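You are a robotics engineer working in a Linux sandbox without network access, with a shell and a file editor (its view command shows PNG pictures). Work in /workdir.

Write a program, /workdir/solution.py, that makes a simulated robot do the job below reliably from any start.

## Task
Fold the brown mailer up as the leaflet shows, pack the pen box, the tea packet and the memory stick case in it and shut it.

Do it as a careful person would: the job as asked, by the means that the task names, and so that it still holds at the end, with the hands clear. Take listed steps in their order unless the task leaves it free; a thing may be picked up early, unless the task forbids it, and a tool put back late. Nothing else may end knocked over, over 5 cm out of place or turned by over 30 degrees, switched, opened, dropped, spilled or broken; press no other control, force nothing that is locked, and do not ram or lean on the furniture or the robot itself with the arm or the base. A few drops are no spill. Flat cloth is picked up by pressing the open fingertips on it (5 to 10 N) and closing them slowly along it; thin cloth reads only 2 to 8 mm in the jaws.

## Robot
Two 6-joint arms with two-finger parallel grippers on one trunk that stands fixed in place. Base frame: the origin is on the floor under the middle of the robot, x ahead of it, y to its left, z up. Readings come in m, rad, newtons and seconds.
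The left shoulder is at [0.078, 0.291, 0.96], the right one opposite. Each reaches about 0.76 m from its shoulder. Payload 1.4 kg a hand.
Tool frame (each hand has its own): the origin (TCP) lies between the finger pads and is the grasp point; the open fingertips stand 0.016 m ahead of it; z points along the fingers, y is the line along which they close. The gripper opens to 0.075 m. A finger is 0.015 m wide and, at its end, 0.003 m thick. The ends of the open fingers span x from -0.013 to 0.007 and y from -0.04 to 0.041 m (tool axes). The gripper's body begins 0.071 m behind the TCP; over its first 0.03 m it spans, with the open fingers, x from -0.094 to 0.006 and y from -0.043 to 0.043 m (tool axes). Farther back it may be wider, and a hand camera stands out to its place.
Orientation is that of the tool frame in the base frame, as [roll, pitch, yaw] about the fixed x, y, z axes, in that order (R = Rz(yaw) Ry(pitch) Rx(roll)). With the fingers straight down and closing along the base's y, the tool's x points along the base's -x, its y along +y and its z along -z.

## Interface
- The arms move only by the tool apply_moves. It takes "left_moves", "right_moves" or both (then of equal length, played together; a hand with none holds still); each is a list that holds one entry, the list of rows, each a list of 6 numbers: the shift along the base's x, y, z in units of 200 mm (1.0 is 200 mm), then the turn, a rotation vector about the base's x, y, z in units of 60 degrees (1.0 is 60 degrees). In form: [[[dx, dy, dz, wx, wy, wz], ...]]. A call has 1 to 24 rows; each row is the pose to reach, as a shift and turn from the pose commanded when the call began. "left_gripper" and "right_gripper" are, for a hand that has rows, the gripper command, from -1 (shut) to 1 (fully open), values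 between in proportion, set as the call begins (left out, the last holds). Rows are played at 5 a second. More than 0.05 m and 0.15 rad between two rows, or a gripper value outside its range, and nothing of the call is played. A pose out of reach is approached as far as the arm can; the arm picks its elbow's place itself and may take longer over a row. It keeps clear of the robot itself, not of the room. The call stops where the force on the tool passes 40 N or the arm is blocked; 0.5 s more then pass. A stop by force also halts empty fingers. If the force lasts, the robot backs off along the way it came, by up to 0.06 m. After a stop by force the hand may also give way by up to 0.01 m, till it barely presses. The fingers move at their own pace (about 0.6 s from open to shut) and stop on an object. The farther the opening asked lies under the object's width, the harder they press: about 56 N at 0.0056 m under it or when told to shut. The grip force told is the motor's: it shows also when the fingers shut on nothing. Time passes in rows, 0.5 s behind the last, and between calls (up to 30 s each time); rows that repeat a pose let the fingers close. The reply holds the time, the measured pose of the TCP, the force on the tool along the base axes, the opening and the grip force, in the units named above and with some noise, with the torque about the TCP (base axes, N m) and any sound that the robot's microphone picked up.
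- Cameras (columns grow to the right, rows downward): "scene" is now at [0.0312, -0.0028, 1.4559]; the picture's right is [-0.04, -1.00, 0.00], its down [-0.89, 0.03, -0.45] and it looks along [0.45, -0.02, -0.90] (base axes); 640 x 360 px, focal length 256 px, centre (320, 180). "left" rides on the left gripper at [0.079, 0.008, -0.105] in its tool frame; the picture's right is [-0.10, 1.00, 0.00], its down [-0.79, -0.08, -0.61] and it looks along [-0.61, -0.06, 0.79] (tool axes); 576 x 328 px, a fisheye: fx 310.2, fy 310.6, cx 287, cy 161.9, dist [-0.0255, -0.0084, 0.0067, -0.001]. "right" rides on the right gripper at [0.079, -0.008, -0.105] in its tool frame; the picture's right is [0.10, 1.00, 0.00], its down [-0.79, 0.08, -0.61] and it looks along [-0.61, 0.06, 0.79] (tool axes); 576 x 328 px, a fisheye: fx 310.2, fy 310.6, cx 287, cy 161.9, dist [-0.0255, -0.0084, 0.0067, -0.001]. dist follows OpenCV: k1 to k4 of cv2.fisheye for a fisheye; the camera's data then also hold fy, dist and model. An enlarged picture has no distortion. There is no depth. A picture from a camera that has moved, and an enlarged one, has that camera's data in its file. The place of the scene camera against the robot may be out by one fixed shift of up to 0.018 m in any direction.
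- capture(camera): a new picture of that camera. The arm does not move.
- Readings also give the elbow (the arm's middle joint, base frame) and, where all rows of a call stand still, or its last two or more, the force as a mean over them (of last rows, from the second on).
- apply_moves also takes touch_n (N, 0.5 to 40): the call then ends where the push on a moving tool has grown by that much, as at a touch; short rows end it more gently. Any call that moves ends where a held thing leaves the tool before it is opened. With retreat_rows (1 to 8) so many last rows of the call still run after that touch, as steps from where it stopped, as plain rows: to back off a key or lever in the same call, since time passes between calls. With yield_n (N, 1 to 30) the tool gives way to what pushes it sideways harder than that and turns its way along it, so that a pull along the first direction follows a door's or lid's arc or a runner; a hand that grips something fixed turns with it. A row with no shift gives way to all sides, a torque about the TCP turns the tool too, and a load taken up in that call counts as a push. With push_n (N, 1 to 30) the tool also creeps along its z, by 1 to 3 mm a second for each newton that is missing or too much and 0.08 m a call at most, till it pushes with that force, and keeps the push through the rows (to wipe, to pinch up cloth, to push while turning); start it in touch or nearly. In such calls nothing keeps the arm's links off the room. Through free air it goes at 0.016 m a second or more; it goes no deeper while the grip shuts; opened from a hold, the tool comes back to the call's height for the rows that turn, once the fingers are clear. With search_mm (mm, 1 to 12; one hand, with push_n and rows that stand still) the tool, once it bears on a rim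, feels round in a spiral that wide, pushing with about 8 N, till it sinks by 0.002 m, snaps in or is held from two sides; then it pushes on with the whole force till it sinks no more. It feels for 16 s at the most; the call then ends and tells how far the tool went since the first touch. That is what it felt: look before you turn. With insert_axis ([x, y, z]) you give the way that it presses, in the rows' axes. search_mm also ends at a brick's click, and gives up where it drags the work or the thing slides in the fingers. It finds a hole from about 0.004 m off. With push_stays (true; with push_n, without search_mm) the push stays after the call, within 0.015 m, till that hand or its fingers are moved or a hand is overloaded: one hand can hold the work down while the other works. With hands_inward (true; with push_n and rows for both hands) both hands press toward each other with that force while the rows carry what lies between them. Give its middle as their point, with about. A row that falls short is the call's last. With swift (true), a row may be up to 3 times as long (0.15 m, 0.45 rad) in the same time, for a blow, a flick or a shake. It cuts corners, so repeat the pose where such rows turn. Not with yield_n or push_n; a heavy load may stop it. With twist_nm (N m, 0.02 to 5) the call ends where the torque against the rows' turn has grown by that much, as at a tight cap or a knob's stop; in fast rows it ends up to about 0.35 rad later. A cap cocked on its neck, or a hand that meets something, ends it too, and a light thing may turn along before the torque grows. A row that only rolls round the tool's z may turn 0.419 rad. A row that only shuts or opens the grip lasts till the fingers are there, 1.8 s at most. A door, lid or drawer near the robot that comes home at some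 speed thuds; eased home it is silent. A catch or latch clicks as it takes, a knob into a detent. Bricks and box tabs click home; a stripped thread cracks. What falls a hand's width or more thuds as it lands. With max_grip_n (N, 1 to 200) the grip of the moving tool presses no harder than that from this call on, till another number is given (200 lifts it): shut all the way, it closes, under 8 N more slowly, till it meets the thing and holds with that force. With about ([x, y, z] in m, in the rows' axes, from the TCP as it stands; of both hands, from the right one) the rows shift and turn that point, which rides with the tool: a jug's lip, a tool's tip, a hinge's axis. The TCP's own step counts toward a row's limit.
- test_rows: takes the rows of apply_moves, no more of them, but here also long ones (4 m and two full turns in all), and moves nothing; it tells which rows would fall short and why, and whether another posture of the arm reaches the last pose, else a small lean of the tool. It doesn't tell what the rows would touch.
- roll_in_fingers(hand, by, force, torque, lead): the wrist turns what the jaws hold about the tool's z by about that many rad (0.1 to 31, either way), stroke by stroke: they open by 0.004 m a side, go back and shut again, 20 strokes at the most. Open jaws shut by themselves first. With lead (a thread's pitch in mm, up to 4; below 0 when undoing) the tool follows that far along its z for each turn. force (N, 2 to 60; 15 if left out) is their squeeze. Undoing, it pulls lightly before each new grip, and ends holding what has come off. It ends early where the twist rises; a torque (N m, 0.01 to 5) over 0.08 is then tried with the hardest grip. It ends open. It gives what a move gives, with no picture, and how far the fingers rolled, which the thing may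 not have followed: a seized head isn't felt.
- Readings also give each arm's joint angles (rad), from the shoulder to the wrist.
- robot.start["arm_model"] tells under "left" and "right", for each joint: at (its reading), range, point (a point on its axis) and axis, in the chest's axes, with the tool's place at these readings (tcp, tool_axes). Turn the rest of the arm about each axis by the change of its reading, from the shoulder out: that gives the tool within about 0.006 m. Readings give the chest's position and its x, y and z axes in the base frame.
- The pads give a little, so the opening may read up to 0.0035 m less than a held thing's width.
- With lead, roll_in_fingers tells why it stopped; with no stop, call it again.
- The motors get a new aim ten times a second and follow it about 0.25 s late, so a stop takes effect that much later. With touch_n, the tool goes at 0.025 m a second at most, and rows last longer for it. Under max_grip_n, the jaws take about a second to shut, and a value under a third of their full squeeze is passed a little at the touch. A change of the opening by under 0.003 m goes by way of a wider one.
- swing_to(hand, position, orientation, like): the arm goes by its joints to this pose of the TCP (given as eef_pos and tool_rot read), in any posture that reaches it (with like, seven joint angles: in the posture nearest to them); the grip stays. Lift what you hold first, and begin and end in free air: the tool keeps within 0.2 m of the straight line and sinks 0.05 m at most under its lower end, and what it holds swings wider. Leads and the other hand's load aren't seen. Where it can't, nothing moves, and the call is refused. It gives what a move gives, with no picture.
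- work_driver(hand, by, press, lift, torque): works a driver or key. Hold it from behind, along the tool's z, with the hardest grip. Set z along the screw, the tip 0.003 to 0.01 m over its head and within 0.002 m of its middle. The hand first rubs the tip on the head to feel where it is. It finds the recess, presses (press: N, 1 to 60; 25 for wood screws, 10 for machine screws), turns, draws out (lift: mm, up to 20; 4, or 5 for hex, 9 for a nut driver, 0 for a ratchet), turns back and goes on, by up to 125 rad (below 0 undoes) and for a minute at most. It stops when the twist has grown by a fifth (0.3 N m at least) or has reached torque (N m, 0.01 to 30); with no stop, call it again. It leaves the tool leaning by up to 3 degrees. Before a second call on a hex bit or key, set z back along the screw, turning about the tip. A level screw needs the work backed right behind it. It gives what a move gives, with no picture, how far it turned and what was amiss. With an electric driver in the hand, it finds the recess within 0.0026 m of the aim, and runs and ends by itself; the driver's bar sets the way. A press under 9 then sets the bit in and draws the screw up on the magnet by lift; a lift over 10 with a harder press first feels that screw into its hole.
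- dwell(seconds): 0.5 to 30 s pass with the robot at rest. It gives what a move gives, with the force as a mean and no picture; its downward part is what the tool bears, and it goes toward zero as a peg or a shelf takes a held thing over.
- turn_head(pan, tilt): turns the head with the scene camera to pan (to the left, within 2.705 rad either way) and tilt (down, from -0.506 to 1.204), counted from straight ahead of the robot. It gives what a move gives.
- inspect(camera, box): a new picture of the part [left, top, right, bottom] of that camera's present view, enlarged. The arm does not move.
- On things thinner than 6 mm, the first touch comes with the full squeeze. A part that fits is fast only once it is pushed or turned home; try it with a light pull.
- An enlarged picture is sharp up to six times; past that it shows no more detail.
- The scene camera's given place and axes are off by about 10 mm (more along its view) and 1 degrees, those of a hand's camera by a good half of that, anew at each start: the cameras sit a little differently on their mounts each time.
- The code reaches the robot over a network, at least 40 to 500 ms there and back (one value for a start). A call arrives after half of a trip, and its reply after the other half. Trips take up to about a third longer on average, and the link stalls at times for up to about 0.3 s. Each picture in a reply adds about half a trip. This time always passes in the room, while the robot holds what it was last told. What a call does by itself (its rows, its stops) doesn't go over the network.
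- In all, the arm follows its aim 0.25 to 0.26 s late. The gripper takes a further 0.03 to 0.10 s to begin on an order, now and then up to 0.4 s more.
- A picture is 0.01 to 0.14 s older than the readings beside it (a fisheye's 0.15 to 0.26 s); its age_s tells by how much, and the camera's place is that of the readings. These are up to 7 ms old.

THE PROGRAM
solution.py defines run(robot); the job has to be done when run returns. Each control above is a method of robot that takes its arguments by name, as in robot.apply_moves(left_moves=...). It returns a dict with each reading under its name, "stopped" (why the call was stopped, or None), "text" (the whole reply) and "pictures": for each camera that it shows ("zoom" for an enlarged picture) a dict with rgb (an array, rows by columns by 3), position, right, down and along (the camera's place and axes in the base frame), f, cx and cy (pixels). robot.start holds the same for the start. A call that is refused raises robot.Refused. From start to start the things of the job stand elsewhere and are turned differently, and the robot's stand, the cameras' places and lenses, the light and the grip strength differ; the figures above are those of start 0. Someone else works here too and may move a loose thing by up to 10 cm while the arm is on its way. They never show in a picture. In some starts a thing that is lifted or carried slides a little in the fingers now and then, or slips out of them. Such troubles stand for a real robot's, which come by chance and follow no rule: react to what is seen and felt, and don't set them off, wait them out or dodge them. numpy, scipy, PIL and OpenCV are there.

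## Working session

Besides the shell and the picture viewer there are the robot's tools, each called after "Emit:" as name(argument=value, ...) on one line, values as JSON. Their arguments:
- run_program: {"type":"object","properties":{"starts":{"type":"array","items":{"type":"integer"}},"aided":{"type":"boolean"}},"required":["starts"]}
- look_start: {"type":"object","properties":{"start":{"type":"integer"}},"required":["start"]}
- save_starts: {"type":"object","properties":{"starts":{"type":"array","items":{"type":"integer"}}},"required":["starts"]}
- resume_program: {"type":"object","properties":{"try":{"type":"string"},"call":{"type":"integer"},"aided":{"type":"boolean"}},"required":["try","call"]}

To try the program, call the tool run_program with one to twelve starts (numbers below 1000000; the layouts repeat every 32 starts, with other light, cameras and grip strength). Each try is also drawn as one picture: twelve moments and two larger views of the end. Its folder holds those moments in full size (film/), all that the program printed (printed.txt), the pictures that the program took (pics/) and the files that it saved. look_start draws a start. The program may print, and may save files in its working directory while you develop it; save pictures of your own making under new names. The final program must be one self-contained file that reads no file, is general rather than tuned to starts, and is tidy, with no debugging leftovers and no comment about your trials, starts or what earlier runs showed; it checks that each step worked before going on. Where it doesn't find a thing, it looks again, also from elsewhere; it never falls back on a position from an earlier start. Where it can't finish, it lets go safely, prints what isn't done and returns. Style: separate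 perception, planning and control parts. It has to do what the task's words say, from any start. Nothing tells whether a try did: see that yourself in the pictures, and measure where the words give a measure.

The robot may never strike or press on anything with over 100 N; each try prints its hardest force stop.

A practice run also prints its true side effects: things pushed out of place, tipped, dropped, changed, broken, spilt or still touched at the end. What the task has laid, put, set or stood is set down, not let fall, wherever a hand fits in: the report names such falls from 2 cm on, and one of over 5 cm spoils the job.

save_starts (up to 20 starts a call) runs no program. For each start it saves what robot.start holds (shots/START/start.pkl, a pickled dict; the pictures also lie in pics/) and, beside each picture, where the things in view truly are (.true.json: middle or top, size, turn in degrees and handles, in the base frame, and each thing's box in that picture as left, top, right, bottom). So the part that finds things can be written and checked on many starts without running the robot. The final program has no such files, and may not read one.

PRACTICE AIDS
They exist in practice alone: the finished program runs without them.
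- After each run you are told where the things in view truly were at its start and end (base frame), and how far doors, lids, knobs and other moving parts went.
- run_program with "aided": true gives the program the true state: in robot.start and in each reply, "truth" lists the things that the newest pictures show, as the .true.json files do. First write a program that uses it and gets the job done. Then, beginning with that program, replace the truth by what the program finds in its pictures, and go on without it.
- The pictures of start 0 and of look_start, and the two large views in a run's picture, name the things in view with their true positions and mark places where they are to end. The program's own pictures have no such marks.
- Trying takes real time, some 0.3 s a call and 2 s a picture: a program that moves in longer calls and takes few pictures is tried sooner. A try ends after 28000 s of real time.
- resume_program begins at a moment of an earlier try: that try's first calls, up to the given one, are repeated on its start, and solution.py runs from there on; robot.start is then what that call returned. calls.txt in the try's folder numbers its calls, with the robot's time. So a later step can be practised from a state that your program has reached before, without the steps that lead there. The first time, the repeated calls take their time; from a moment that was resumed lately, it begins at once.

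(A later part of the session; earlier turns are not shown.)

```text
truly, at the end (base frame, m): brown mailer middle [0.448, 0.035, 0.741], turned -93.0 degrees; pen box middle [0.438, 0.039, 0.751], turned 85.0 degrees; tea packet middle [0.432, 0.045, 0.767], turned -96.0 degrees; memory stick case middle [0.481, 0.042, 0.751], turned -93.0 degrees; brown mailer left front ear middle [0.423, 0.129, 0.775], turned to 89.5 degrees (shut 90.0, open 0.0); brown mailer left wall top middle [0.453, 0.128, 0.813], turned to 84.8 degrees (shut 90.0, open 0.0); brown mailer left outer wall middle [0.453, 0.131, 0.777], turned to 89.6 degrees (shut 90.0, open 0.0); brown mailer left inner wall middle [0.452, 0.124, 0.778], turned to 94.6 degrees (shut 90.0, open 0.0); brown mailer left lid wing middle [0.462, 0.119, 0.786], turned to 89.1 degrees (shut 90.0, open 0.0); brown mailer left back ear middle [0.486, 0.126, 0.778], turned to 89.4 degrees (shut 90.0, open 0.0); brown mailer right wall top middle [0.444, -0.058, 0.813], turned to 88.8 degrees (shut 90.0, open 0.0); brown mailer front wall middle [0.395, 0.038, 0.777], turned to 90.9 degrees (shut 90.0, open 0.0); brown mailer right front ear middle [0.414, -0.056, 0.775], turned to 89.5 degrees (shut 90.0, open 0.0); brown mailer tuck flap middle [0.402, 0.037, 0.78], turned to 82.5 degrees (shut 90.0, open 0.0); red t-shirt middle [0.53, 0.728, 0.77]; brown mailer right outer wall middle [0.444, -0.061, 0.777], turned to 89.6 degrees (shut 90.0, open 0.0)
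truly, parts that move: brown mailer right front ear turns from 90 (shut) to 0 (open) degrees: -0 at the start, -75.5 to 172 on the way, 89.5 at the end; brown mailer right inner wall turns from 90 (shut) to 0 (open) degrees: 0 at the start, 0 to 105.1 on the way, 90.6 at the end; brown mailer front wall turns from 90 (shut) to 0 (open) degrees: 0 at the start, -0.1 to 160.7 on the way, 90.9 at the end; brown mailer right outer wall turns from 90 (shut) to 0 (open) degrees: -0 at the start, -0.1 to 90.5 on the way, 89.6 at the end; brown mailer right wall top turns from 90 (shut) to 0 (open) degrees: 0 at the start, -0.2 to 99.3 on the way, 88.8 at the end; brown mailer right back ear turns from 90 (shut) to 0 (open) degrees: 0 at the start, 0 to 162.5 on the way, 89.6 at the end; brown mailer left front ear turns from 90 (shut) to 0 (open) degrees: -0 at the start, -75.5 to 172 on the way, 89.5 at the end; brown mailer back wall turns from 90 (shut) to 0 (open) degrees: -0 at the start, -0.1 to 88.3 on the way, 83.5 at the end

start 25: the program ran to its end; ended at 587 s after 282 calls; force stops 0; side effects: none; picture: runs/084_start25/film.png
truly, at the start (base frame, m): brown mailer middle [0.382, 0.212, 0.741], turned -92.0 degrees; pen box middle [0.345, -0.189, 0.748], turned -90.0 degrees; brown mailer inside top [0.386, 0.212, 0.743], turned -92.0 degrees; tea packet middle [0.43, -0.15, 0.748], turned -90.0 degrees; memory stick case middle [0.529, -0.293, 0.748], turned 149.0 degrees; brown mailer right outer wall middle [0.378, 0.081, 0.741], turned to -0.0 degrees (shut 90.0, open 0.0); brown mailer front wall middle [0.293, 0.215, 0.741], turned to 0.0 degrees (shut 90.0, open 0.0); brown mailer right front ear middle [0.291, 0.099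, 0.741], turned to -0.0 degrees (shut 90.0, open 0.0); brown mailer back wall middle [0.472, 0.209, 0.741], turned to -0.0 degrees (shut 90.0, open 0.0); brown mailer right wall top middle [0.377, 0.042, 0.741], turned to 0.0 degrees (shut 90.0, open 0.0); brown mailer right back ear middle [0.467, 0.093, 0.741], turned to 0.0 degrees (shut 90.0, open 0.0); brown mailer right inner wall middle [0.376, 0.004, 0.741], turned to 0.0 degrees (shut 90.0, open 0.0); brown mailer left front ear middle [0.298, 0.332, 0.741], turned to -0.0 degrees (shut 90.0, open 0.0); brown mailer left outer wall middle [0.387, 0.344, 0.741], turned to -0.0 degrees (shut 90.0, open 0.0); brown mailer left back ear middle [0.474, 0.326, 0.741], turned to 0.0 degrees (shut 90.0, open 0.0); brown mailer lid middle [0.56, 0.206, 0.741], turned to -0.0 degrees (shut 90.0, open 0.0)
truly, at the end (base frame, m): brown mailer middle [0.533, 0.211, 0.741], turned -86.0 degrees; pen box middle [0.269, -0.201, 0.748], turned -81.0 degrees; brown mailer inside top [0.537, 0.212, 0.743], turned -86.0 degrees; tea packet middle [0.485, -0.197, 0.748], turned -93.0 degrees; memory stick case middle [0.529, -0.293, 0.748], turned 149.0 degrees; brown mailer left front ear middle [0.495, 0.3, 0.777], turned to 93.5 degrees (shut 90.0, open 0.0); brown mailer left inner wall middle [0.52, 0.42, 0.742], turned to -0.1 degrees (shut 90.0, open 0.0); brown mailer left wall top middle [0.522, 0.381, 0.742], turned to 0.1 degrees (shut 90.0, open 0.0); brown mailer left outer wall middle [0.525, 0.343, 0.742], turned to 0.0 degrees (shut 90.0, open 0.0); brown mailer front wall middle [0.477, 0.208, 0.777], turned to 85.9 degrees (shut 90.0, open 0.0); brown mailer left lid wing middle [0.595, 0.326, 0.864],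 turned to 0.1 degrees (shut 90.0, open 0.0); brown mailer left back ear middle [0.561, 0.308, 0.778], turned to 85.4 degrees (shut 90.0, open 0.0); red t-shirt middle [0.48, 0.678, 0.77]; brown mailer lid middle [0.602, 0.216, 0.864], turned to -0.4 degrees (shut 90.0, open 0.0); brown mailer tuck flap middle [0.612, 0.216, 0.948], turned to 0.0 degrees (shut 90.0, open 0.0); brown mailer back wall middle [0.591, 0.215, 0.777], turned to 83.2 degrees (shut 90.0, open 0.0)
truly, parts that move: brown mailer right outer wall turns from 90 (shut) to 0 (open) degrees: -0 at the start, -0 to 90.4 on the way, 89.6 at the end; brown mailer front wall turns from 90 (shut) to 0 (open) degrees: 0 at the start, 0 to 155.2 on the way, 85.9 at the end; brown mailer right front ear turns from 90 (shut) to 0 (open) degrees: -0 at the start, -55.5 to 172 on the way, 89.4 at the end; brown mailer back wall turns from 90 (shut) to 0 (open) degrees: -0 at the start, -0.2 to 89 on the way, 83.2 at the end; brown mailer right wall top turns from 90 (shut) to 0 (open) degrees: 0 at the start, -0.2 to 98.4 on the way, 86 at the end; brown mailer right back ear turns from 90 (shut) to 0 (open) degrees: 0 at the start, 0 to 162.2 on the way, 89.5 at the end; brown mailer right inner wall turns from 90 (shut) to 0 (open) degrees: 0 at the start, 0 to 110.7 on the way, 93.4 at the end; brown mailer left front ear turns from 90 (shut) to 0 (open) degrees: -0 at the start, -55.5 to 172 on the way, 93.5 at the end
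Stopped: folding the left outer wall: the jaws missed the card. Not done: fold left side, pack, bend tuck, bend wings, shut

start 26: the program ran to its end; ended at 700 s after 327 calls; force stops 0; side effects: none; picture: runs/084_start26/film.png
truly, at the start (base frame, m): brown mailer middle [0.363, 0.143, 0.741], turned -106.0 degrees; pen box middle [0.316, -0.247, 0.748], turned -87.0 degrees; brown mailer inside top [0.367, 0.142, 0.743], turned -106.0 degrees; tea packet middle [0.435, -0.287, 0.748], turned -158.0 degrees; memory stick case middle [0.573, -0.222, 0.748], turned -63.0 degrees; brown mailer right inner wall middle [0.305, -0.057, 0.741], turned to 0.0 degrees (shut 90.0, open 0.0); brown mailer right front ear middle [0.246, 0.055, 0.741], turned to -0.0 degrees (shut 90.0, open 0.0); brown mailer right wall top middle [0.316, -0.021, 0.741], turned to 0.0 degrees (shut 90.0, open 0.0); brown mailer right outer wall middle [0.327, 0.017, 0.741], turned to -0.0 degrees (shut 90.0, open 0.0); brown mailer front wall middle [0.277, 0.168, 0.741], turned to 0.0 degrees (shut 90.0, open 0.0); brown mailer right back ear middle [0.415, 0.007, 0.741], turned to 0.0 degrees (shut 90.0, open 0.0); brown mailer right lid wing middle [0.502, -0.012, 0.741], turned to 0.0 degrees (shut 90.0, open 0.0); brown mailer back wall middle [0.449, 0.118, 0.741], turned to -0.0 degrees (shut 90.0, open 0.0); brown mailer left front ear middle [0.31, 0.279, 0.741], turned to -0.0 degrees (shut 90.0, open 0.0); brown mailer left outer wall middle [0.399, 0.269, 0.741], turned to -0.0 degrees (shut 90.0, open 0.0); brown mailer left back ear middle [0.479, 0.231, 0.741], turned to 0.0 degrees (shut 90.0, open 0.0)
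truly, at the end (base frame, m): brown mailer middle [0.431, 0.032, 0.741], turned -92.0 degrees; pen box middle [0.418, 0.034, 0.751], turned -93.0 degrees; brown mailer inside top [0.435, 0.032, 0.743], turned -92.0 degrees; tea packet middle [0.418, 0.052, 0.767], turned -95.0 degrees; red t-shirt middle [0.48, 0.628, 0.77]; brown mailer left front ear middle [0.404, 0.126, 0.776], turned to 89.5 degrees (shut 90.0, open 0.0); brown mailer left wall top middle [0.435, 0.125, 0.813], turned to 82.3 degrees (shut 90.0, open 0.0); brown mailer left outer wall middle [0.435, 0.128, 0.777], turned to 89.6 degrees (shut 90.0, open 0.0); brown mailer left inner wall middle [0.435, 0.121, 0.778], turned to 97.1 degrees (shut 90.0, open 0.0); brown mailer left lid wing middle [0.445, 0.117, 0.785], turned to 89.1 degrees (shut 90.0, open 0.0); brown mailer left back ear middle [0.469, 0.124, 0.778], turned to 89.4 degrees (shut 90.0, open 0.0); brown mailer right wall top middle [0.428, -0.06, 0.813], turned to 87.8 degrees (shut 90.0, open 0.0); brown mailer right front ear middle [0.397, -0.059, 0.776], turned to 89.5 degrees (shut 90.0, open 0.0); brown mailer right outer wall middle [0.428, -0.064, 0.777], turned to 89.6 degrees (shut 90.0, open 0.0); brown mailer right inner wall middle [0.428, -0.056, 0.778], turned to 91.6 degrees (shut 90.0, open 0.0); brown mailer right lid wing middle [0.438, -0.053, 0.785], turned to 89.1 degrees (shut 90.0, open 0.0)
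truly, parts that move: brown mailer right inner wall turns from 90 (shut) to 0 (open) degrees: 0 at the start, 0 to 110.8 on the way, 91.6 at the end; brown mailer right front ear turns from 90 (shut) to 0 (open) degrees: -0 at the start, -30.1 to 172 on the way, 89.5 at the end; brown mailer right wall top turns from 90 (shut) to 0 (open) degrees: 0 at the start, -0.2 to 97.7 on the way, 87.8 at the end; brown mailer right outer wall turns from 90 (shut) to 0 (open) degrees: -0 at the start, -0 to 90.5 on the way, 89.6 at the end; brown mailer front wall turns from 90 (shut) to 0 (open) degrees: 0 at the start, 0 to 147.9 on the way, 88.7 at the end; brown mailer right back ear turns from 90 (shut) to 0 (open) degrees: 0 at the start, 0 to 165.9 on the way, 89.6 at the end; brown mailer right lid wing turns from 90 (shut) to 0 (open) degrees: 0 at the start, 0 to 93.1 on the way, 89.1 at the end; brown mailer back wall turns from 90 (shut) to 0 (open) degrees: -0 at the start, -2 to 88.1 on the way, 83.3 at the end

start 27: the program ran to its end; ended at 817 s after 379 calls; force stops 0; side effects: none; picture: runs/084_start27/film.png
truly, at the start (base frame, m): brown mailer middle [0.46, 0.249, 0.741], turned -118.0 degrees; pen box middle [0.395, -0.155, 0.748], turned -86.0 degrees; brown mailer inside top [0.464, 0.247, 0.743], turned -118.0 degrees; tea packet middle [0.48, -0.1, 0.748], turned -90.0 degrees; memory stick case middle [0.647, -0.184, 0.748], turned 30.0 degrees; brown mailer front wall middle [0.381, 0.291, 0.741], turned to 0.0 degrees (shut 90.0, open 0.0); brown mailer right front ear middle [0.328, 0.187, 0.741], turned to -0.0 degrees (shut 90.0, open 0.0); brown mailer right outer wall middle [0.399, 0.133, 0.741],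 turned to -0.0 degrees (shut 90.0, open 0.0); brown mailer right wall top middle [0.381, 0.098, 0.741], turned to 0.0 degrees (shut 90.0, open 0.0); brown mailer left front ear middle [0.436, 0.393, 0.741], turned to -0.0 degrees (shut 90.0, open 0.0); brown mailer back wall middle [0.539, 0.207, 0.741], turned to -0.0 degrees (shut 90.0, open 0.0); brown mailer right back ear middle [0.484, 0.105, 0.741], turned to 0.0 degrees (shut 90.0, open 0.0); brown mailer right inner wall middle [0.363, 0.064, 0.741], turned to 0.0 degrees (shut 90.0, open 0.0); brown mailer left outer wall middle [0.521, 0.365, 0.741], turned to -0.0 degrees (shut 90.0, open 0.0); brown mailer left wall top middle [0.539, 0.4, 0.741], turned to 0.0 degrees (shut 90.0, open 0.0); brown mailer left back ear middle [0.592, 0.311, 0.741], turned to 0.0 degrees (shut 90.0, open 0.0)
truly, at the end (base frame, m): brown mailer middle [0.449, 0.034, 0.741], turned -95.0 degrees; pen box middle [0.445, 0.039, 0.751], turned -97.0 degrees; brown mailer inside top [0.453, 0.033, 0.743], turned -95.0 degrees; tea packet middle [0.434, 0.039, 0.767], turned -93.0 degrees; memory stick case middle [0.483, 0.045, 0.76], turned 85.0 degrees; brown mailer left front ear middle [0.427, 0.128, 0.775], turned to 89.5 degrees (shut 90.0, open 0.0); brown mailer left wall top middle [0.457, 0.126, 0.813], turned to 87.6 degrees (shut 90.0, open 0.0); brown mailer left outer wall middle [0.457, 0.13, 0.777], turned to 89.6 degrees (shut 90.0, open 0.0); brown mailer left inner wall middle [0.456, 0.122, 0.778], turned to 91.9 degrees (shut 90.0, open 0.0); brown mailer left lid wing middle [0.466, 0.118, 0.786], turned to 89.1 degrees (shut 90.0, open 0.0); brown mailer left back ear middle [0.49, 0.123, 0.778],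 turned to 89.4 degrees (shut 90.0, open 0.0); brown mailer right wall top middle [0.442, -0.059, 0.813], turned to 88.1 degrees (shut 90.0, open 0.0); brown mailer front wall middle [0.396, 0.038, 0.777], turned to 91.0 degrees (shut 90.0, open 0.0); brown mailer right front ear middle [0.412, -0.056, 0.775], turned to 89.5 degrees (shut 90.0, open 0.0); brown mailer tuck flap middle [0.403, 0.038, 0.781], turned to 82.9 degrees (shut 90.0, open 0.0); red t-shirt middle [0.53, 0.728, 0.77]
truly, parts that move: brown mailer front wall turns from 90 (shut) to 0 (open) degrees: 0 at the start, -0.1 to 149.8 on the way, 91 at the end; brown mailer right front ear turns from 90 (shut) to 0 (open) degrees: -0 at the start, -38.5 to 172 on the way, 89.5 at the end; brown mailer right outer wall turns from 90 (shut) to 0 (open) degrees: -0 at the start, -0.1 to 90.5 on the way, 89.6 at the end; brown mailer right wall top turns from 90 (shut) to 0 (open) degrees: 0 at the start, -0.2 to 97.7 on the way, 88.1 at the end; brown mailer left front ear turns from 90 (shut) to 0 (open) degrees: -0 at the start, -38.5 to 172 on the way, 89.5 at the end; brown mailer back wall turns from 90 (shut) to 0 (open) degrees: -0 at the start, -0.1 to 87.7 on the way, 83.4 at the end; brown mailer right back ear turns from 90 (shut) to 0 (open) degrees: 0 at the start, 0 to 163.8 on the way, 89.7 at the end; brown mailer right inner wall turns from 90 (shut) to 0 (open) degrees: 0 at the start, -0.4 to 111.4 on the way, 91.3 at the end

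start 28: the program ran to its end; ended at 730 s after 331 calls; force stops 0; side effects: none; picture: runs/084_start28/film.png
truly, at the start (base frame, m): brown mailer middle [0.404, 0.186, 0.741], turned -72.0 degrees; pen box middle [0.33, -0.233, 0.748], turned -86.0 degrees; brown mailer inside top [0.408, 0.188, 0.743], turned -72.0 degrees; tea packet middle [0.43, -0.2, 0.748], turned -90.0 degrees; memory stick case middle [0.494, -0.307, 0.748], turned -36.0 degrees; brown mailer front wall middle [0.32, 0.158, 0.741], turned to 0.0 degrees (shut 90.0, open 0.0); brown mailer right front ear middle [0.357, 0.048, 0.741], turned to -0.0 degrees (shut 90.0, open 0.0); brown mailer left front ear middle [0.284, 0.269, 0.741], turned to -0.0 degrees (shut 90.0, open 0.0); brown mailer right outer wall middle [0.446, 0.062, 0.741], turned to -0.0 degrees (shut 90.0, open 0.0); brown mailer right wall top middle [0.458, 0.025, 0.741], turned to 0.0 degrees (shut 90.0, open 0.0); brown mailer left outer wall middle [0.363, 0.311, 0.741], turned to -0.0 degrees (shut 90.0, open 0.0); brown mailer right inner wall middle [0.47, -0.012, 0.741], turned to 0.0 degrees (shut 90.0, open 0.0); brown mailer back wall middle [0.49, 0.215, 0.741], turned to -0.0 degrees (shut 90.0, open 0.0); brown mailer right back ear middle [0.525, 0.104, 0.741], turned to 0.0 degrees (shut 90.0, open 0.0); brown mailer left wall top middle [0.351, 0.348, 0.741], turned to 0.0 degrees (shut 90.0, open 0.0); brown mailer left back ear middle [0.451, 0.325, 0.741], turned to 0.0 degrees (shut 90.0, open 0.0)
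truly, at the end (base frame, m): brown mailer middle [0.44, 0.032, 0.741], turned -88.0 degrees; pen box middle [0.455, 0.037, 0.751], turned -89.0 degrees; brown mailer inside top [0.444, 0.032, 0.743], turned -88.0 degrees; tea packet middle [0.451, 0.029, 0.767], turned -88.0 degrees; memory stick case middle [0.484, 0.048, 0.763], turned 92.0 degrees; red t-shirt middle [0.48, 0.628, 0.77]; brown mailer left wall top middle [0.438, 0.125, 0.813], turned to 85.5 degrees (shut 90.0, open 0.0); brown mailer left front ear middle [0.408, 0.124, 0.775], turned to 89.5 degrees (shut 90.0, open 0.0); brown mailer left outer wall middle [0.438, 0.128, 0.777], turned to 89.6 degrees (shut 90.0, open 0.0); brown mailer left inner wall middle [0.438, 0.121, 0.778], turned to 93.9 degrees (shut 90.0, open 0.0); brown mailer left lid wing middle [0.448, 0.117, 0.786], turned to 89.1 degrees (shut 90.0, open 0.0); brown mailer left back ear middle [0.472, 0.126, 0.778], turned to 89.8 degrees (shut 90.0, open 0.0); brown mailer right front ear middle [0.413, -0.061, 0.775], turned to 89.5 degrees (shut 90.0, open 0.0); brown mailer right wall top middle [0.443, -0.06, 0.813], turned to 86.0 degrees (shut 90.0, open 0.0); brown mailer right outer wall middle [0.443, -0.064, 0.777], turned to 89.6 degrees (shut 90.0, open 0.0); brown mailer right inner wall middle [0.443, -0.057, 0.778], turned to 93.4 degrees (shut 90.0, open 0.0)
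truly, parts that move: brown mailer front wall turns from 90 (shut) to 0 (open) degrees: 0 at the start, 0 to 147.1 on the way, 90.7 at the end; brown mailer right front ear turns from 90 (shut) to 0 (open) degrees: -0 at the start, -27.9 to 172 on the way, 89.5 at the end; brown mailer left front ear turns from 90 (shut) to 0 (open) degrees: -0 at the start, -27.9 to 172 on the way, 89.5 at the end; brown mailer right outer wall turns from 90 (shut) to 0 (open) degrees: -0 at the start, -0.1 to 90.7 on the way, 89.6 at the end; brown mailer right wall top turns from 90 (shut) to 0 (open) degrees: 0 at the start, -0.2 to 94.7 on the way, 86 at the end; brown mailer left outer wall turns from 90 (shut) to 0 (open) degrees: -0 at the start, -0 to 90.5 on the way, 89.6 at the end; brown mailer right inner wall turns from 90 (shut) to 0 (open) degrees: 0 at the start, 0 to 107.5 on the way, 93.4 at the end; brown mailer back wall turns from 90 (shut) to 0 (open) degrees: -0 at the start, -0.2 to 89.1 on the way, 83.1 at the end

start 29: the program ran to its end; ended at 401 s after 186 calls; force stops 0; side effects: none; picture: runs/084_start29/film.png
truly, at the start (base frame, m): brown mailer middle [0.448, 0.111, 0.741], turned -100.0 degrees; pen box middle [0.336, -0.317, 0.748], turned -100.0 degrees; brown mailer inside top [0.452, 0.11, 0.743], turned -100.0 degrees; tea packet middle [0.444, -0.365, 0.748], turned -54.0 degrees; memory stick case middle [0.576, -0.372, 0.748], turned 43.0 degrees; brown mailer right front ear middle [0.341, 0.011, 0.741], turned to -0.0 degrees (shut 90.0, open 0.0); brown mailer front wall middle [0.36, 0.126, 0.741], turned to 0.0 degrees (shut 90.0, open 0.0); brown mailer right outer wall middle [0.425, -0.018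, 0.741], turned to -0.0 degrees (shut 90.0, open 0.0); brown mailer right wall top middle [0.419, -0.057, 0.741], turned to 0.0 degrees (shut 90.0, open 0.0); brown mailer right inner wall middle [0.412, -0.094, 0.741], turned to 0.0 degrees (shut 90.0, open 0.0); brown mailer left front ear middle [0.381, 0.241, 0.741], turned to -0.0 degrees (shut 90.0, open 0.0); brown mailer right back ear middle [0.515, -0.019, 0.741], turned to 0.0 degrees (shut 90.0, open 0.0); brown mailer back wall middle [0.536, 0.096, 0.741], turned to -0.0 degrees (shut 90.0, open 0.0); brown mailer left outer wall middle [0.47, 0.241, 0.741], turned to -0.0 degrees (shut 90.0, open 0.0); brown mailer left wall top middle [0.477, 0.279, 0.741], turned to 0.0 degrees (shut 90.0, open 0.0); brown mailer left back ear middle [0.554, 0.211, 0.741], turned to 0.0 degrees (shut 90.0, open 0.0)
truly, at the end (base frame, m): brown mailer middle [0.402, 0.053, 0.772], turned -95.0 degrees; pen box middle [0.336, -0.317, 0.748], turned -100.0 degrees; brown mailer inside top [0.407, 0.052, 0.771], turned -95.0 degrees; tea packet middle [0.444, -0.365, 0.748], turned -54.0 degrees; memory stick case middle [0.576, -0.372, 0.748], turned 43.0 degrees; brown mailer left inner wall middle [0.42, 0.261, 0.773], turned to -0.0 degrees (shut 90.0, open 0.0); brown mailer left wall top middle [0.416, 0.222, 0.773], turned to 0.2 degrees (shut 90.0, open 0.0); brown mailer left outer wall middle [0.413, 0.184, 0.772], turned to 0.3 degrees (shut 90.0, open 0.0); brown mailer left front ear middle [0.402, 0.144, 0.821], turned to 94.0 degrees (shut 90.0, open 0.0); red t-shirt middle [0.53, 0.578, 0.77]; brown mailer right inner wall middle [0.432, -0.128, 0.836], turned to 1.2 degrees (shut 90.0, open 0.0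); brown mailer right wall top middle [0.419, -0.1, 0.814], turned to 1.1 degrees (shut 90.0, open 0.0); brown mailer front wall middle [0.374, 0.055, 0.833], turned to 84.2 degrees (shut 90.0, open 0.0); brown mailer left back ear middle [0.488, 0.137, 0.766], turned to 92.2 degrees (shut 90.0, open 0.0); brown mailer right outer wall middle [0.406, -0.07, 0.792], turned to 43.0 degrees (shut 90.0, open 0.0); brown mailer right front ear middle [0.388, -0.037, 0.821], turned to 95.2 degrees (shut 90.0, open 0.0)
truly, parts that move: brown mailer right front ear turns from 90 (shut) to 0 (open) degrees: -0 at the start, -74.4 to 172 on the way, 95.2 at the end; brown mailer front wall turns from 90 (shut) to 0 (open) degrees: 0 at the start, -0.1 to 160.4 on the way, 84.2 at the end; brown mailer right outer wall turns from 90 (shut) to 0 (open) degrees: -0 at the start, -0.1 to 90.5 on the way, 43 at the end; brown mailer right wall top turns from 90 (shut) to 0 (open) degrees: 0 at the start, -0.2 to 13.9 on the way, 1.1 at the end; brown mailer right inner wall turns from 90 (shut) to 0 (open) degrees: 0 at the start, 0 to 12.2 on the way, 1.2 at the end; brown mailer left front ear turns from 90 (shut) to 0 (open) degrees: -0 at the start, -74.4 to 172 on the way, 94 at the end; brown mailer right back ear turns from 90 (shut) to 0 (open) degrees: 0 at the start, 0 to 166.2 on the way, 91.5 at the end; brown mailer back wall turns from 90 (shut) to 0 (open) degrees: -0 at the start, -0.1 to 80 on the way, 33.5 at the end
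Stopped: the mailer does not look as it should. Not done: fold right side, fold left side, pack, bend tuck, bend wings, shut

start 30: the program ran to its end; ended at 507 s after 223 calls; force stops 0; side effects: none; picture: runs/084_start30/film.png
truly, at the start (base frame, m): brown mailer middle [0.469, 0.092, 0.741], turned -84.0 degrees; pen box middle [0.346, -0.172, 0.748], turned 79.0 degrees; brown mailer inside top [0.473, 0.092, 0.743], turned -84.0 degrees; tea packet middle [0.452, -0.287, 0.748], turned -84.0 degrees; memory stick case middle [0.668, -0.32, 0.748], turned 172.0 degrees; brown mailer front wall middle [0.38, 0.083, 0.741], turned to 0.0 degrees (shut 90.0, open 0.0); brown mailer left front ear middle [0.37, 0.199, 0.741], turned to -0.0 degrees (shut 90.0, open 0.0); brown mailer right inner wall middle [0.489, -0.116, 0.741], turned to 0.0 degrees (shut 90.0, open 0.0); brown mailer right front ear middle [0.392, -0.033, 0.741], turned to -0.0 degrees (shut 90.0, open 0.0); brown mailer right wall top middle [0.485, -0.078, 0.741], turned to 0.0 degrees (shut 90.0, open 0.0); brown mailer right outer wall middle [0.481, -0.039, 0.741], turned to -0.0 degrees (shut 90.0, open 0.0); brown mailer left outer wall middle [0.456, 0.223, 0.741], turned to -0.0 degrees (shut 90.0, open 0.0); brown mailer left wall top middle [0.452, 0.261, 0.741], turned to 0.0 degrees (shut 90.0, open 0.0); brown mailer left inner wall middle [0.448, 0.299, 0.741], turned to 0.0 degrees (shut 90.0, open 0.0); brown mailer back wall middle [0.558, 0.1, 0.741], turned to -0.0 degrees (shut 90.0, open 0.0); brown mailer left back ear middle [0.545, 0.216, 0.741], turned to 0.0 degrees (shut 90.0, open 0.0)
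truly, at the end (base frame, m): brown mailer middle [0.347, 0.118, 0.775], turned -88.0 degrees; pen box middle [0.321, -0.291, 0.748], turned 88.0 degrees; brown mailer inside top [0.351, 0.118, 0.774], turned -88.0 degrees; tea packet middle [0.442, -0.304, 0.748], turned -92.0 degrees; memory stick case middle [0.668, -0.32, 0.748], turned 172.0 degrees; brown mailer left inner wall middle [0.338, 0.326, 0.776], turned to -0.1 degrees (shut 90.0, open 0.0); brown mailer left wall top middle [0.34, 0.288, 0.776], turned to 0.3 degrees (shut 90.0, open 0.0); brown mailer left outer wall middle [0.341, 0.249, 0.776], turned to 0.2 degrees (shut 90.0, open 0.0); brown mailer left front ear middle [0.337, 0.211, 0.829], turned to 87.8 degrees (shut 90.0, open 0.0); brown mailer left back ear middle [0.419, 0.215, 0.766], turned to 86.1 degrees (shut 90.0, open 0.0); brown mailer front wall middle [0.32, 0.117, 0.84], turned to 77.6 degrees (shut 90.0, open 0.0); red t-shirt middle [0.53, 0.578, 0.77]; brown mailer left lid wing middle [0.508, 0.236, 0.742], turned to 0.1 degrees (shut 90.0, open 0.0); brown mailer back wall middle [0.425, 0.122, 0.742], turned to 38.3 degrees (shut 90.0, open 0.0); brown mailer right inner wall middle [0.397, -0.066, 0.828], turned to 0.8 degrees (shut 90.0, open 0.0); brown mailer right wall top middle [0.381, -0.037, 0.809], turned to 0.7 degrees (shut 90.0, open 0.0)
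truly, parts that move: brown mailer front wall turns from 90 (shut) to 0 (open) degrees: 0 at the start, -0.1 to 149.6 on the way, 77.6 at the end; brown mailer left front ear turns from 90 (shut) to 0 (open) degrees: -0 at the start, -37.4 to 172 on the way, 87.8 at the end; brown mailer right inner wall turns from 90 (shut) to 0 (open) degrees: 0 at the start, 0 to 12.6 on the way, 0.8 at the end; brown mailer right front ear turns from 90 (shut) to 0 (open) degrees: -0 at the start, -37.4 to 172 on the way, 89.3 at the end; brown mailer right wall top turns from 90 (shut) to 0 (open) degrees: 0 at the start, -0.2 to 14.3 on the way, 0.7 at the end; brown mailer right outer wall turns from 90 (shut) to 0 (open) degrees: -0 at the start, -0 to 90.5 on the way, 34.3 at the end; brown mailer left outer wall turns from 90 (shut) to 0 (open) degrees: -0 at the start, -0.1 to 0.4 on the way, 0.2 at the end; brown mailer left wall top turns from 90 (shut) to 0 (open) degrees: 0 at the start, 0 to 0.5 on the way, 0.3 at the end
Stopped: the mailer does not look as it should. Not done: fold right side, fold left side, pack, bend tuck, bend wings, shut
```

```bash
cd /workdir; for s in 11 19 20 25 29 30; do echo "## $s"; python3 dev/terse.py runs/084_start$s/log.txt | grep -v "things p@\|^END\|^Stopped" | cut -c1-330 | tail -9; done; for s in 14 23 24 26 27 28; do echo "## $s"; python3 dev/terse.py runs/084_start$s/log.txt | grep -v " things " | tr '\n' ' ' | sed 's/Rbe[0-9/]* Lbe[0-9/]*//; s/click\*2/c/g' | cut -c1-700; echo; done
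```

```text
## 11
[sur:11]
13 things t@444,-232 e-16,13,-5
[mroo:22] M[-3.3 0.5] [-0.4 -6. ] [pbla:42] Rbe102 Lbe94/95 [fbear:76] FW18/18 (90 q0.98 e-4,0  @393,37,-89 T1) FW90/89 [ffwal:105] Rfe98/92 Lfe87/89 [ffear:133]
  HITCH 138 the jaws missed the card
Row0/0
  HITCH 148 the jaws missed the card
Row1/0
  HITCH 158 the jaws missed the card
Row1/0
## 19
M[-11.9 7.3] [0. 0.] [sur:11]
15 things t@341,-196 e-11,9,3
t? [mroo:26] M[-9. 7.7] [ 4.7 -4.1] [pbla:46] Rbe101 Lbe93/94 [fbear:79] FW26 FW82 [ffwal:111] Rfe102/97 Lfe97/96 [ffear:139] Row49/45 [crsid:155]
  HITCH 171 the jaws missed the card
BW-3 (176 q0.68 e2,8  @389,55,-77 T12) BW-3 (177 q0.76 e2,6  @389,55,-77 T12)
  HITCH 193 the jaws missed the card
BW-6 (198 q0.62 e10,10  @377,58,-70 T20) BW-6 (199 q0.68 e10,11  @377,58,-70 T20)
  HITCH 199 the mailer does not look as it should
## 20
M[-6.2 1.9] [0. 0.] [sur:11] p?
24 things t@486,-251 e-13,7,2
[mroo:34] M[-4.5 3.1] [-0.5 -6. ] [pbla:54] Rbe90 Lbe91/91 [fbear:88] FW-2/-6 (102 q0.99 e-4,2  @401,35,-90 T2) FW25/22 (116 q0.98 e-4,3  @398,27,-89 T1) FW85/84 (130 q0.99 e-4,3  @398,27,-89 T1) [ffwal:130] Rfe100/96 (144 q0.99 e-4,2  @384,33,-92 T1) Lfe96/96 (158 q1.00 e-3,3  @383,37,-90 T1) [ffear:158] Row47/45 (174 q0.98 e-4
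  HITCH 229 the mailer does not look as it should
## 25
M[-2.6 3.1] [0. 0.] [sur:11] p? t?
  HITCH 34 a finger keeps coming down on top of the tea packet
[mroo:50] M[-4.3 4.3] [ 0.7 -6. ] [pbla:76] Rbe3 Rbe88 Lbe88/89 [fbear:127] FW22/22 FW87/87 [ffwal:156] Rfe99/95 Lfe94/94 [ffear:184] Row46/45 [crsid:200] BW85/86 BW85/86 click*2 Row89 BW82 [frsid:248]
  HITCH 253 the jaws missed the card
Low0/0
  HITCH 263 the jaws missed the card
Low0/-0
  HITCH 273 the jaws missed the card
Low1/0
## 29
M[-7.7 -1.9] [0. 0.] [sur:11] [mroo:11] M[-3.9 -1.3] [ 0.6 -5.4] [pbla:37] Rbe101 Lbe93/94 [fbear:70] FW21/21 FW89/88 [ffwal:99] Rfe100/95 Lfe93/94 [ffear:127] Row46/45 [crsid:143] BW76/77 BW80/80 BW80/80 BW80/80 BW80/80
  HITCH 176 the back wall is not up
BW-3 (181 q0.38 e34,-4  @402,53,-95 T34) BW-3 (182 q0.57 e34,2  @402,53,-95 T34)
  HITCH 182 the mailer does not look as it should
## 30
M[-3.1 -0.5] [0. 0.] [sur:11] p? [mroo:33] M[-2.6 2.6] [ 0.6 -5.2] [pbla:59] Rbe88 Lbe91/90 [fbear:93] FW23/24 FW86/86 [ffwal:120] Rfe101/96 Lfe97/96 [ffear:148] Row47/46 [crsid:164] BW85/85 BW85/85 Row40 BW91/38 (218 q0.41 e35,3  @347,118,-88 T38) Row46 BW92/38 (219 q0.53 e36,2  @347,118,-88 T38)
  HITCH 219 the mailer does not look as it should
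## 14
M[-4.3 3.4] [0. 0.] [sur:11] p? t? [mroo:33] M[-3.3 0.5] [ 1. -6.] [pbla:53]  [fbear:87] FW21/22 FW89/89 [ffwal:116] Rfe98/96 Lfe96/95 [ffear:144] Row48/46 [crsid:160] BW87/87 BW87/87 c Row89 BW83 [frsid:208] Low47 c Low89/90 BW83 [flsid:242] p? off5/3 [pac:285] lid1 tuck49 [btuc:299] lid35 tuck50/48 Lw86/87 Rw88 [bwin:310] lid56 tuck53/96 lid56 tuck67 [shu:332] END FW=90 BW=83 Rw=89 lid=97 Lw=89 tuck=82 p[-4 -8 11] t[ 2 -13 27] m[-6 33 11] 

## 23
M[-4.1 2.7] [0. 0.] [sur:11] p? [mroo:22] M[-3.4 1.5] [ 0.3 -6. ] [pbla:48]  [fbear:82] FW22/23 FW88/88 [ffwal:109] Rfe99/95 Lfe97/96 [ffear:137] Row49/46 [crsid:153] BW84/84 BW84/84 c Row89 BW82 [frsid:201] Low47 c Low89/90 BW83 [flsid:235] off10/9   !! 271 put_in:9 heard: thud | stopped in row 21 (right hand): the held thing left the tool;    HITCH 271 stopped in row 21 (right hand): the held thing left the tool;  m? [pac:292] lid-1 tuck45 [btuc:306] lid36 tuck52/49 Lw88/87 Rw88 [bwin:317] lid56 tuck66/98 lid57 tuck66 [shu:339] END FW=91 BW=83 Lw=89 lid=98 Rw=89 tuck=81 p[-4 -9 11] t[ 0 -13 27] m[-5 33 11] 

## 24
M[-3.3 -6.8] [0. 0.] [sur:11] p? [mroo:34] M[-1.2 -2.6] [ 1.1 -3.6] [pbla:66]  [fbear:100] FW23/23 FW90/90 [ffwal:129] Rfe101/96 Lfe96/96 [ffear:157] Row47/46 [crsid:173] BW88/88 BW88/88 c Row89 BW83 [frsid:221] Low47 c Low89/90 BW83 [flsid:255] off-1/-2 m? [pac:301] lid0 tuck44/49 [btuc:326] lid35 tuck47/48 Lw86/86 Rw87 [bwin:337] lid55 tuck67/99 lid56 tuck64/82 [shu:359] END FW=91 BW=84 Rw=89 lid=97 Lw=89 tuck=82 p[ -3 -10 11] t[ -9 -17 27] m[-9 33 11] 

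## 26
M[-1. -4.7] [0. 0.] [sur:11] [mroo:22] M[-2.9 1.5] [ 1.1 -2.9] [pbla:48]  [fbear:82] FW25/26 FW85/84 [ffwal:111] Rfe101/96 Lfe94/95 [ffear:139] Row47/45 [crsid:155] BW86/86 BW86/86 c Row89 BW83 [frsid:203] Low46 c Low89/90 BW83 [flsid:237] p? off6/5 m? [pac:280] lid1 tuck48 [btuc:294] lid34 tuck48/47 Lw87/86 Rw85/86 [bwin:305] lid55 tuck67/97 lid58 tuck66 [shu:327] END FW=89 Rw=89 BW=83 Lw=89 lid=97 tuck=82 p[ -2 -13 11] t[-20 -14 27] m[ -6 -15 43] 

## 27
M[-2.6 -4.2] [0. 0.] [sur:11] p? [mroo:33] M[-3. -0.3] [ 1. -3.7] [pbla:65] Rbe0  [fbear:116] FW22/22 FW85/85 [ffwal:144] Rfe101/96 Lfe97/96 [ffear:172] Row46/45 [crsid:188] BW86/86 BW86/86 c Row89 BW83 [frsid:236] Low46 c Low89/90 BW83 [flsid:270] off-2/-3 [pac:314] lid-1 tuck49 [btuc:337] lid35 tuck49/48 Lw87/86 Rw94 [bwin:357] lid56 tuck67/98 lid57 tuck61/83 [shu:379] END FW=91 BW=83 Rw=89 lid=96 tuck=83 Lw=89 p[-5 -4 11] t[ -4 -15 27] m[-14 33 20] 

## 28
M[-6.2 3.5] [0. 0.] [sur:11] t? [mroo:30] M[-4.2 3.3] [ 0.2 -6. ] [pbla:50]  [fbear:83] FW23/24 FW85/85 [ffwal:112] Rfe100/95 Lfe94/95 [ffear:140] Row50/46 [crsid:156] BW84/85 BW84/85 c Row89 BW82 [frsid:204] Low46 c Low89/90 BW82 [flsid:239] p? off12/11 m? [pac:283] lid2 tuck49 [btuc:297] lid37 tuck47/46 Lw90/87 Rw89 [bwin:308] lid58 tuck62/96 lid58 tuck66 [shu:331] END FW=91 BW=83 Lw=89 lid=96 Rw=89 tuck=83 p[-4 15 11] t[ 3 11 27] m[-14 45 23] 
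```

```bash
cd /workdir; for s in 29 30; do echo "## $s"; sed -n '/== fold_right_side/,$p' runs/084_start$s/moves.txt | head -24 | cut -c1-150; done; echo "## 23";  sed -n '/== fold_right_side/,$p' runs/084_start23/moves.txt | head -22 | cut -c1-130
```

```text
## 29
== fold_right_side 143
144 pin:3 r[32 -1 22] F[ 0.1 -0.3 -0.1] w0.1 R2  @395,53,-91
145 pin:4 r[35 -5  4] F[-1.5  1.1 -4.2] w0.1 R3  @396,54,-91
146 pin:5 r[38 -7  2] F[ -0.1   0.1 -14.7] w0.1 R17  @396,54,-91
147 hold_back_wall_up:6 l[94 97 27] F[-0.7  0.2 -2.6] w30.2 R1  @396,54,-91
148 hold_back_wall_up:6 l[93 96 27] F[-0.3  0.2 -2.3] w2.0 R2  @396,54,-91
149 hold_back_wall_up:12 l[91 66 57] F[-1.   3.5 -4.3] w2.0 R8 BW=44 Lbe=91 @396,54,-91
150 hold_back_wall_up:15 l[92 95 36] F[ 0.1 -2.1  1.2] w2.0 R3 BW=8 @396,54,-91
151 let_go:3 l[93 96 36] F[-0.2 -0.2  0.1] w2.0 R3  @396,54,-91
152 let_go:4 l[92 95 36] F[-0.1 -0.2  0.1] w30.2 R1 BW=10 @396,54,-91
153 let_go:5 l[92 81 65] F[ 0.4 -1.1  1.7] w30.2 R2  @396,54,-91
154 hold_back_wall_up:6 l[93 90 36] F[-0.1 -0.3 -0.3] w30.2 R3  @396,54,-91
155 hold_back_wall_up:6 l[93 89 36] F[-0.2 -0.3 -0.3] w2.1 R1 Lbe=90 @396,54,-91
156 hold_back_wall_up:12 l[91 42 54] F[-0.8  4.8 -4.9] w2.1 R9 BW=73 Lbe=91 @399,53,-93
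157 hold_back_wall_up:15 l[90 86 45] F[ 0.2 -0.8 -0.6] w2.1 R4 BW=25 Lbe=90 @399,53,-93
158 let_go:3 l[90 87 46] F[-0.  -0.1 -0.1] w2.1 R0  @399,53,-93
159 let_go:4 l[90 86 45] F[ 0.  -0.1  0.2] w30.3 R2  @399,53,-93
160 let_go:5 l[93 78 78] F[ 0.  -0.2  0.7] w30.3 R4  @399,53,-93
161 hold_back_wall_up:6 l[94 82 44] F[-0.3 -0.1 -0.5] w30.3 R1  @399,53,-93
162 hold_back_wall_up:6 l[92 81 45] F[ 0.  -0.  -0.6] w2.1 R1 Lbe=88 @400,53,-93
163 hold_back_wall_up:12 l[90 37 49] F[ 0.2  1.5 -1.3] w2.1 R3 BW=76 Lbe=90 @400,53,-93
164 hold_back_wall_up:18 l[92 33 44] F[  3.   -2.3 -11. ] w2.2 R13  @400,53,-93
165 unpin:3 r[38 -6 38] F[ 0.4 -0.5  1.4] w0.1 R2  @400,53,-93
166 rest:6 r[ 476 -133  175] F[ 0.8 -0.3 -0.8] w0.1 R1  @400,53,-93
## 30
== fold_right_side 164
165 pin:3 r[30 -5 24] F[-0.4  0.8 -1.7] w0.0 R1  @394,51,-85
166 pin:4 r[33 -8  5] F[-1.4  1.7 -4.8] w0.0 R6  @394,51,-85
167 pin:5 r[ 34 -11   3] F[  0.2   0.1 -14.6] w0.0 R19  @394,51,-85
168 hold_back_wall_up:6 l[93 96 23] F[-0.3 -0.  -1.3] w30.3 R2  @394,51,-85
169 hold_back_wall_up:6 l[96 96 23] F[-0.8 -0.1 -1.2] w2.0 R2 Lbe=86 @394,51,-85
170 hold_back_wall_up:12 l[99 59 42] F[-0.8 -0.7  1. ] w1.9 R4 BW=56 @393,52,-84
171 hold_back_wall_up:15 l[101  83  33] F[-1.6  0.4 -1.3] w2.1 R4 BW=21 Lbe=87 @393,52,-84
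172 let_go:3 l[101  83  34] F[-0.2  0.1 -0.3] w2.1 R1  @393,52,-84
173 let_go:4 l[101  83  34] F[-0.1 -0.1 -0.1] w30.0 R1  @393,52,-84
174 let_go:5 l[102  69  64] F[ 0.1 -0.6  1. ] w30.0 R1  @393,52,-84
175 hold_back_wall_up:6 l[93 88 39] F[-0.2 -0.  -1.3] w30.0 R0  @393,52,-84
176 hold_back_wall_up:6 l[100  87  39] F[-1.5 -0.  -1.6] w2.3 R1 BW=20 Lbe=89 @393,52,-83
177 hold_back_wall_up:12 l[99 39 46] F[-1.6  1.8 -1.4] w2.3 R3 BW=81 Lbe=86 @393,52,-83
178 hold_back_wall_up:15 l[101  79  44] F[-1.9  0.2 -1.8] w1.9 R4 BW=33 Lbe=88 @393,52,-83
179 let_go:3 l[102  80  45] F[-0.2 -0.1 -0.3] w1.7 R4  @393,52,-83
180 let_go:4 l[102  78  44] F[-0.1  0.1 -0.1] w29.9 R2  @393,52,-83
181 let_go:5 l[103  70  75] F[ 0.1 -0.   1.3] w29.9 R3  @393,52,-83
182 hold_back_wall_up:6 l[94 82 46] F[-0.4 -0.3 -1.2] w29.9 R5  @393,52,-83
183 hold_back_wall_up:6 l[100  81  45] F[-1.5 -0.2 -0.8] w2.4 R2 Row=44 @393,52,-83
184 hold_back_wall_up:12 l[99 39 47] F[-1.5  0.  -0.5] w2.5 R4 BW=84 Lbe=87 @393,52,-83
185 hold_back_wall_up:18 l[103  35  44] F[  2.8  -1.1 -12.9] w2.0 R16 Lbe=86 @393,52,-83
186 unpin:3 r[ 34 -13  39] F[ 0.5 -0.4  1.7] w0.0 R1  @393,52,-83
187 rest:6 r[ 469 -172  173] F[ 0.3 -0.   1. ] w0.0 R3  @393,52,-83
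## 23
== fold_right_side 153
154 pin:3 r[31 -3 24] F[-0.4  0.4 -1.5] w0.0 R1  @389,49,-87
155 pin:4 r[34 -6 10] F[-2.6  2.5 -7.7] w0.0 R8  @389,49,-87
156 pin:5 r[36 -9  8] F[ -0.    0.2 -14.8] w0.0 R15  @389,49,-87
157 hold_back_wall_up:6 l[95 95 24] F[-0.5  0.  -1.5] w30.2 R2  @389,49,-87
158 hold_back_wall_up:6 l[96 95 24] F[-0.7  0.  -1.6] w2.2 R1 Lbe=86 @389,49,-87
159 hold_back_wall_up:12 l[96 59 50] F[-2.   6.6 -5.8] w2.1 R11 BW=55 Lbe=87 @389,49,-87
160 hold_back_wall_up:15 l[95 86 38] F[-1.   0.7 -2.4] w2.1 R4 BW=20 @389,49,-87
161 let_go:3 l[96 86 38] F[-0.1  0.  -0.1] w2.1 R2  @389,49,-87
162 let_go:4 l[95 86 38] F[ 0.  -0.  -0.1] w30.3 R1  @389,49,-87
163 let_go:5 l[96 73 69] F[ 0.2 -0.4  0.6] w30.3 R4  @389,49,-87
164 hold_back_wall_up:6 l[92 90 38] F[-0.1 -0.1 -1.1] w30.3 R1  @389,49,-87
165 hold_back_wall_up:6 l[96 89 37] F[-0.9 -0.1 -0.9] w2.3 R0  @389,49,-87
166 hold_back_wall_up:12 l[96 39 51] F[-2.   7.  -6.7] w2.1 R9 BW=82 @389,49,-87
167 hold_back_wall_up:15 l[96 82 45] F[-1.1 -0.1 -1.4] w2.1 R5 BW=32 Lbe=88 @389,49,-87
168 let_go:3 l[96 82 45] F[-0.1  0.  -0.3] w2.1 R1  @389,49,-87
169 let_go:4 l[96 82 45] F[-0.   0.  -0.2] w30.4 R1  @389,49,-87
170 let_go:5 l[98 75 73] F[ 0.2 -0.5  2.1] w30.4 R1  @389,49,-87
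171 hold_back_wall_up:6 l[93 84 45] F[-0.3 -0.2 -1. ] w30.4 R6  @389,49,-87
172 hold_back_wall_up:6 l[95 84 44] F[-0.8 -0.3 -0.7] w2.3 R2  @389,49,-87
173 hold_back_wall_up:12 l[95 40 54] F[-1.7  3.6 -5.1] w2.2 R10 BW=84 @389,49,-87
174 hold_back_wall_up:18 l[97 36 49] F[  3.   -1.2 -12.3] w2.0 R17 Lbe=87 @389,49,-87
```

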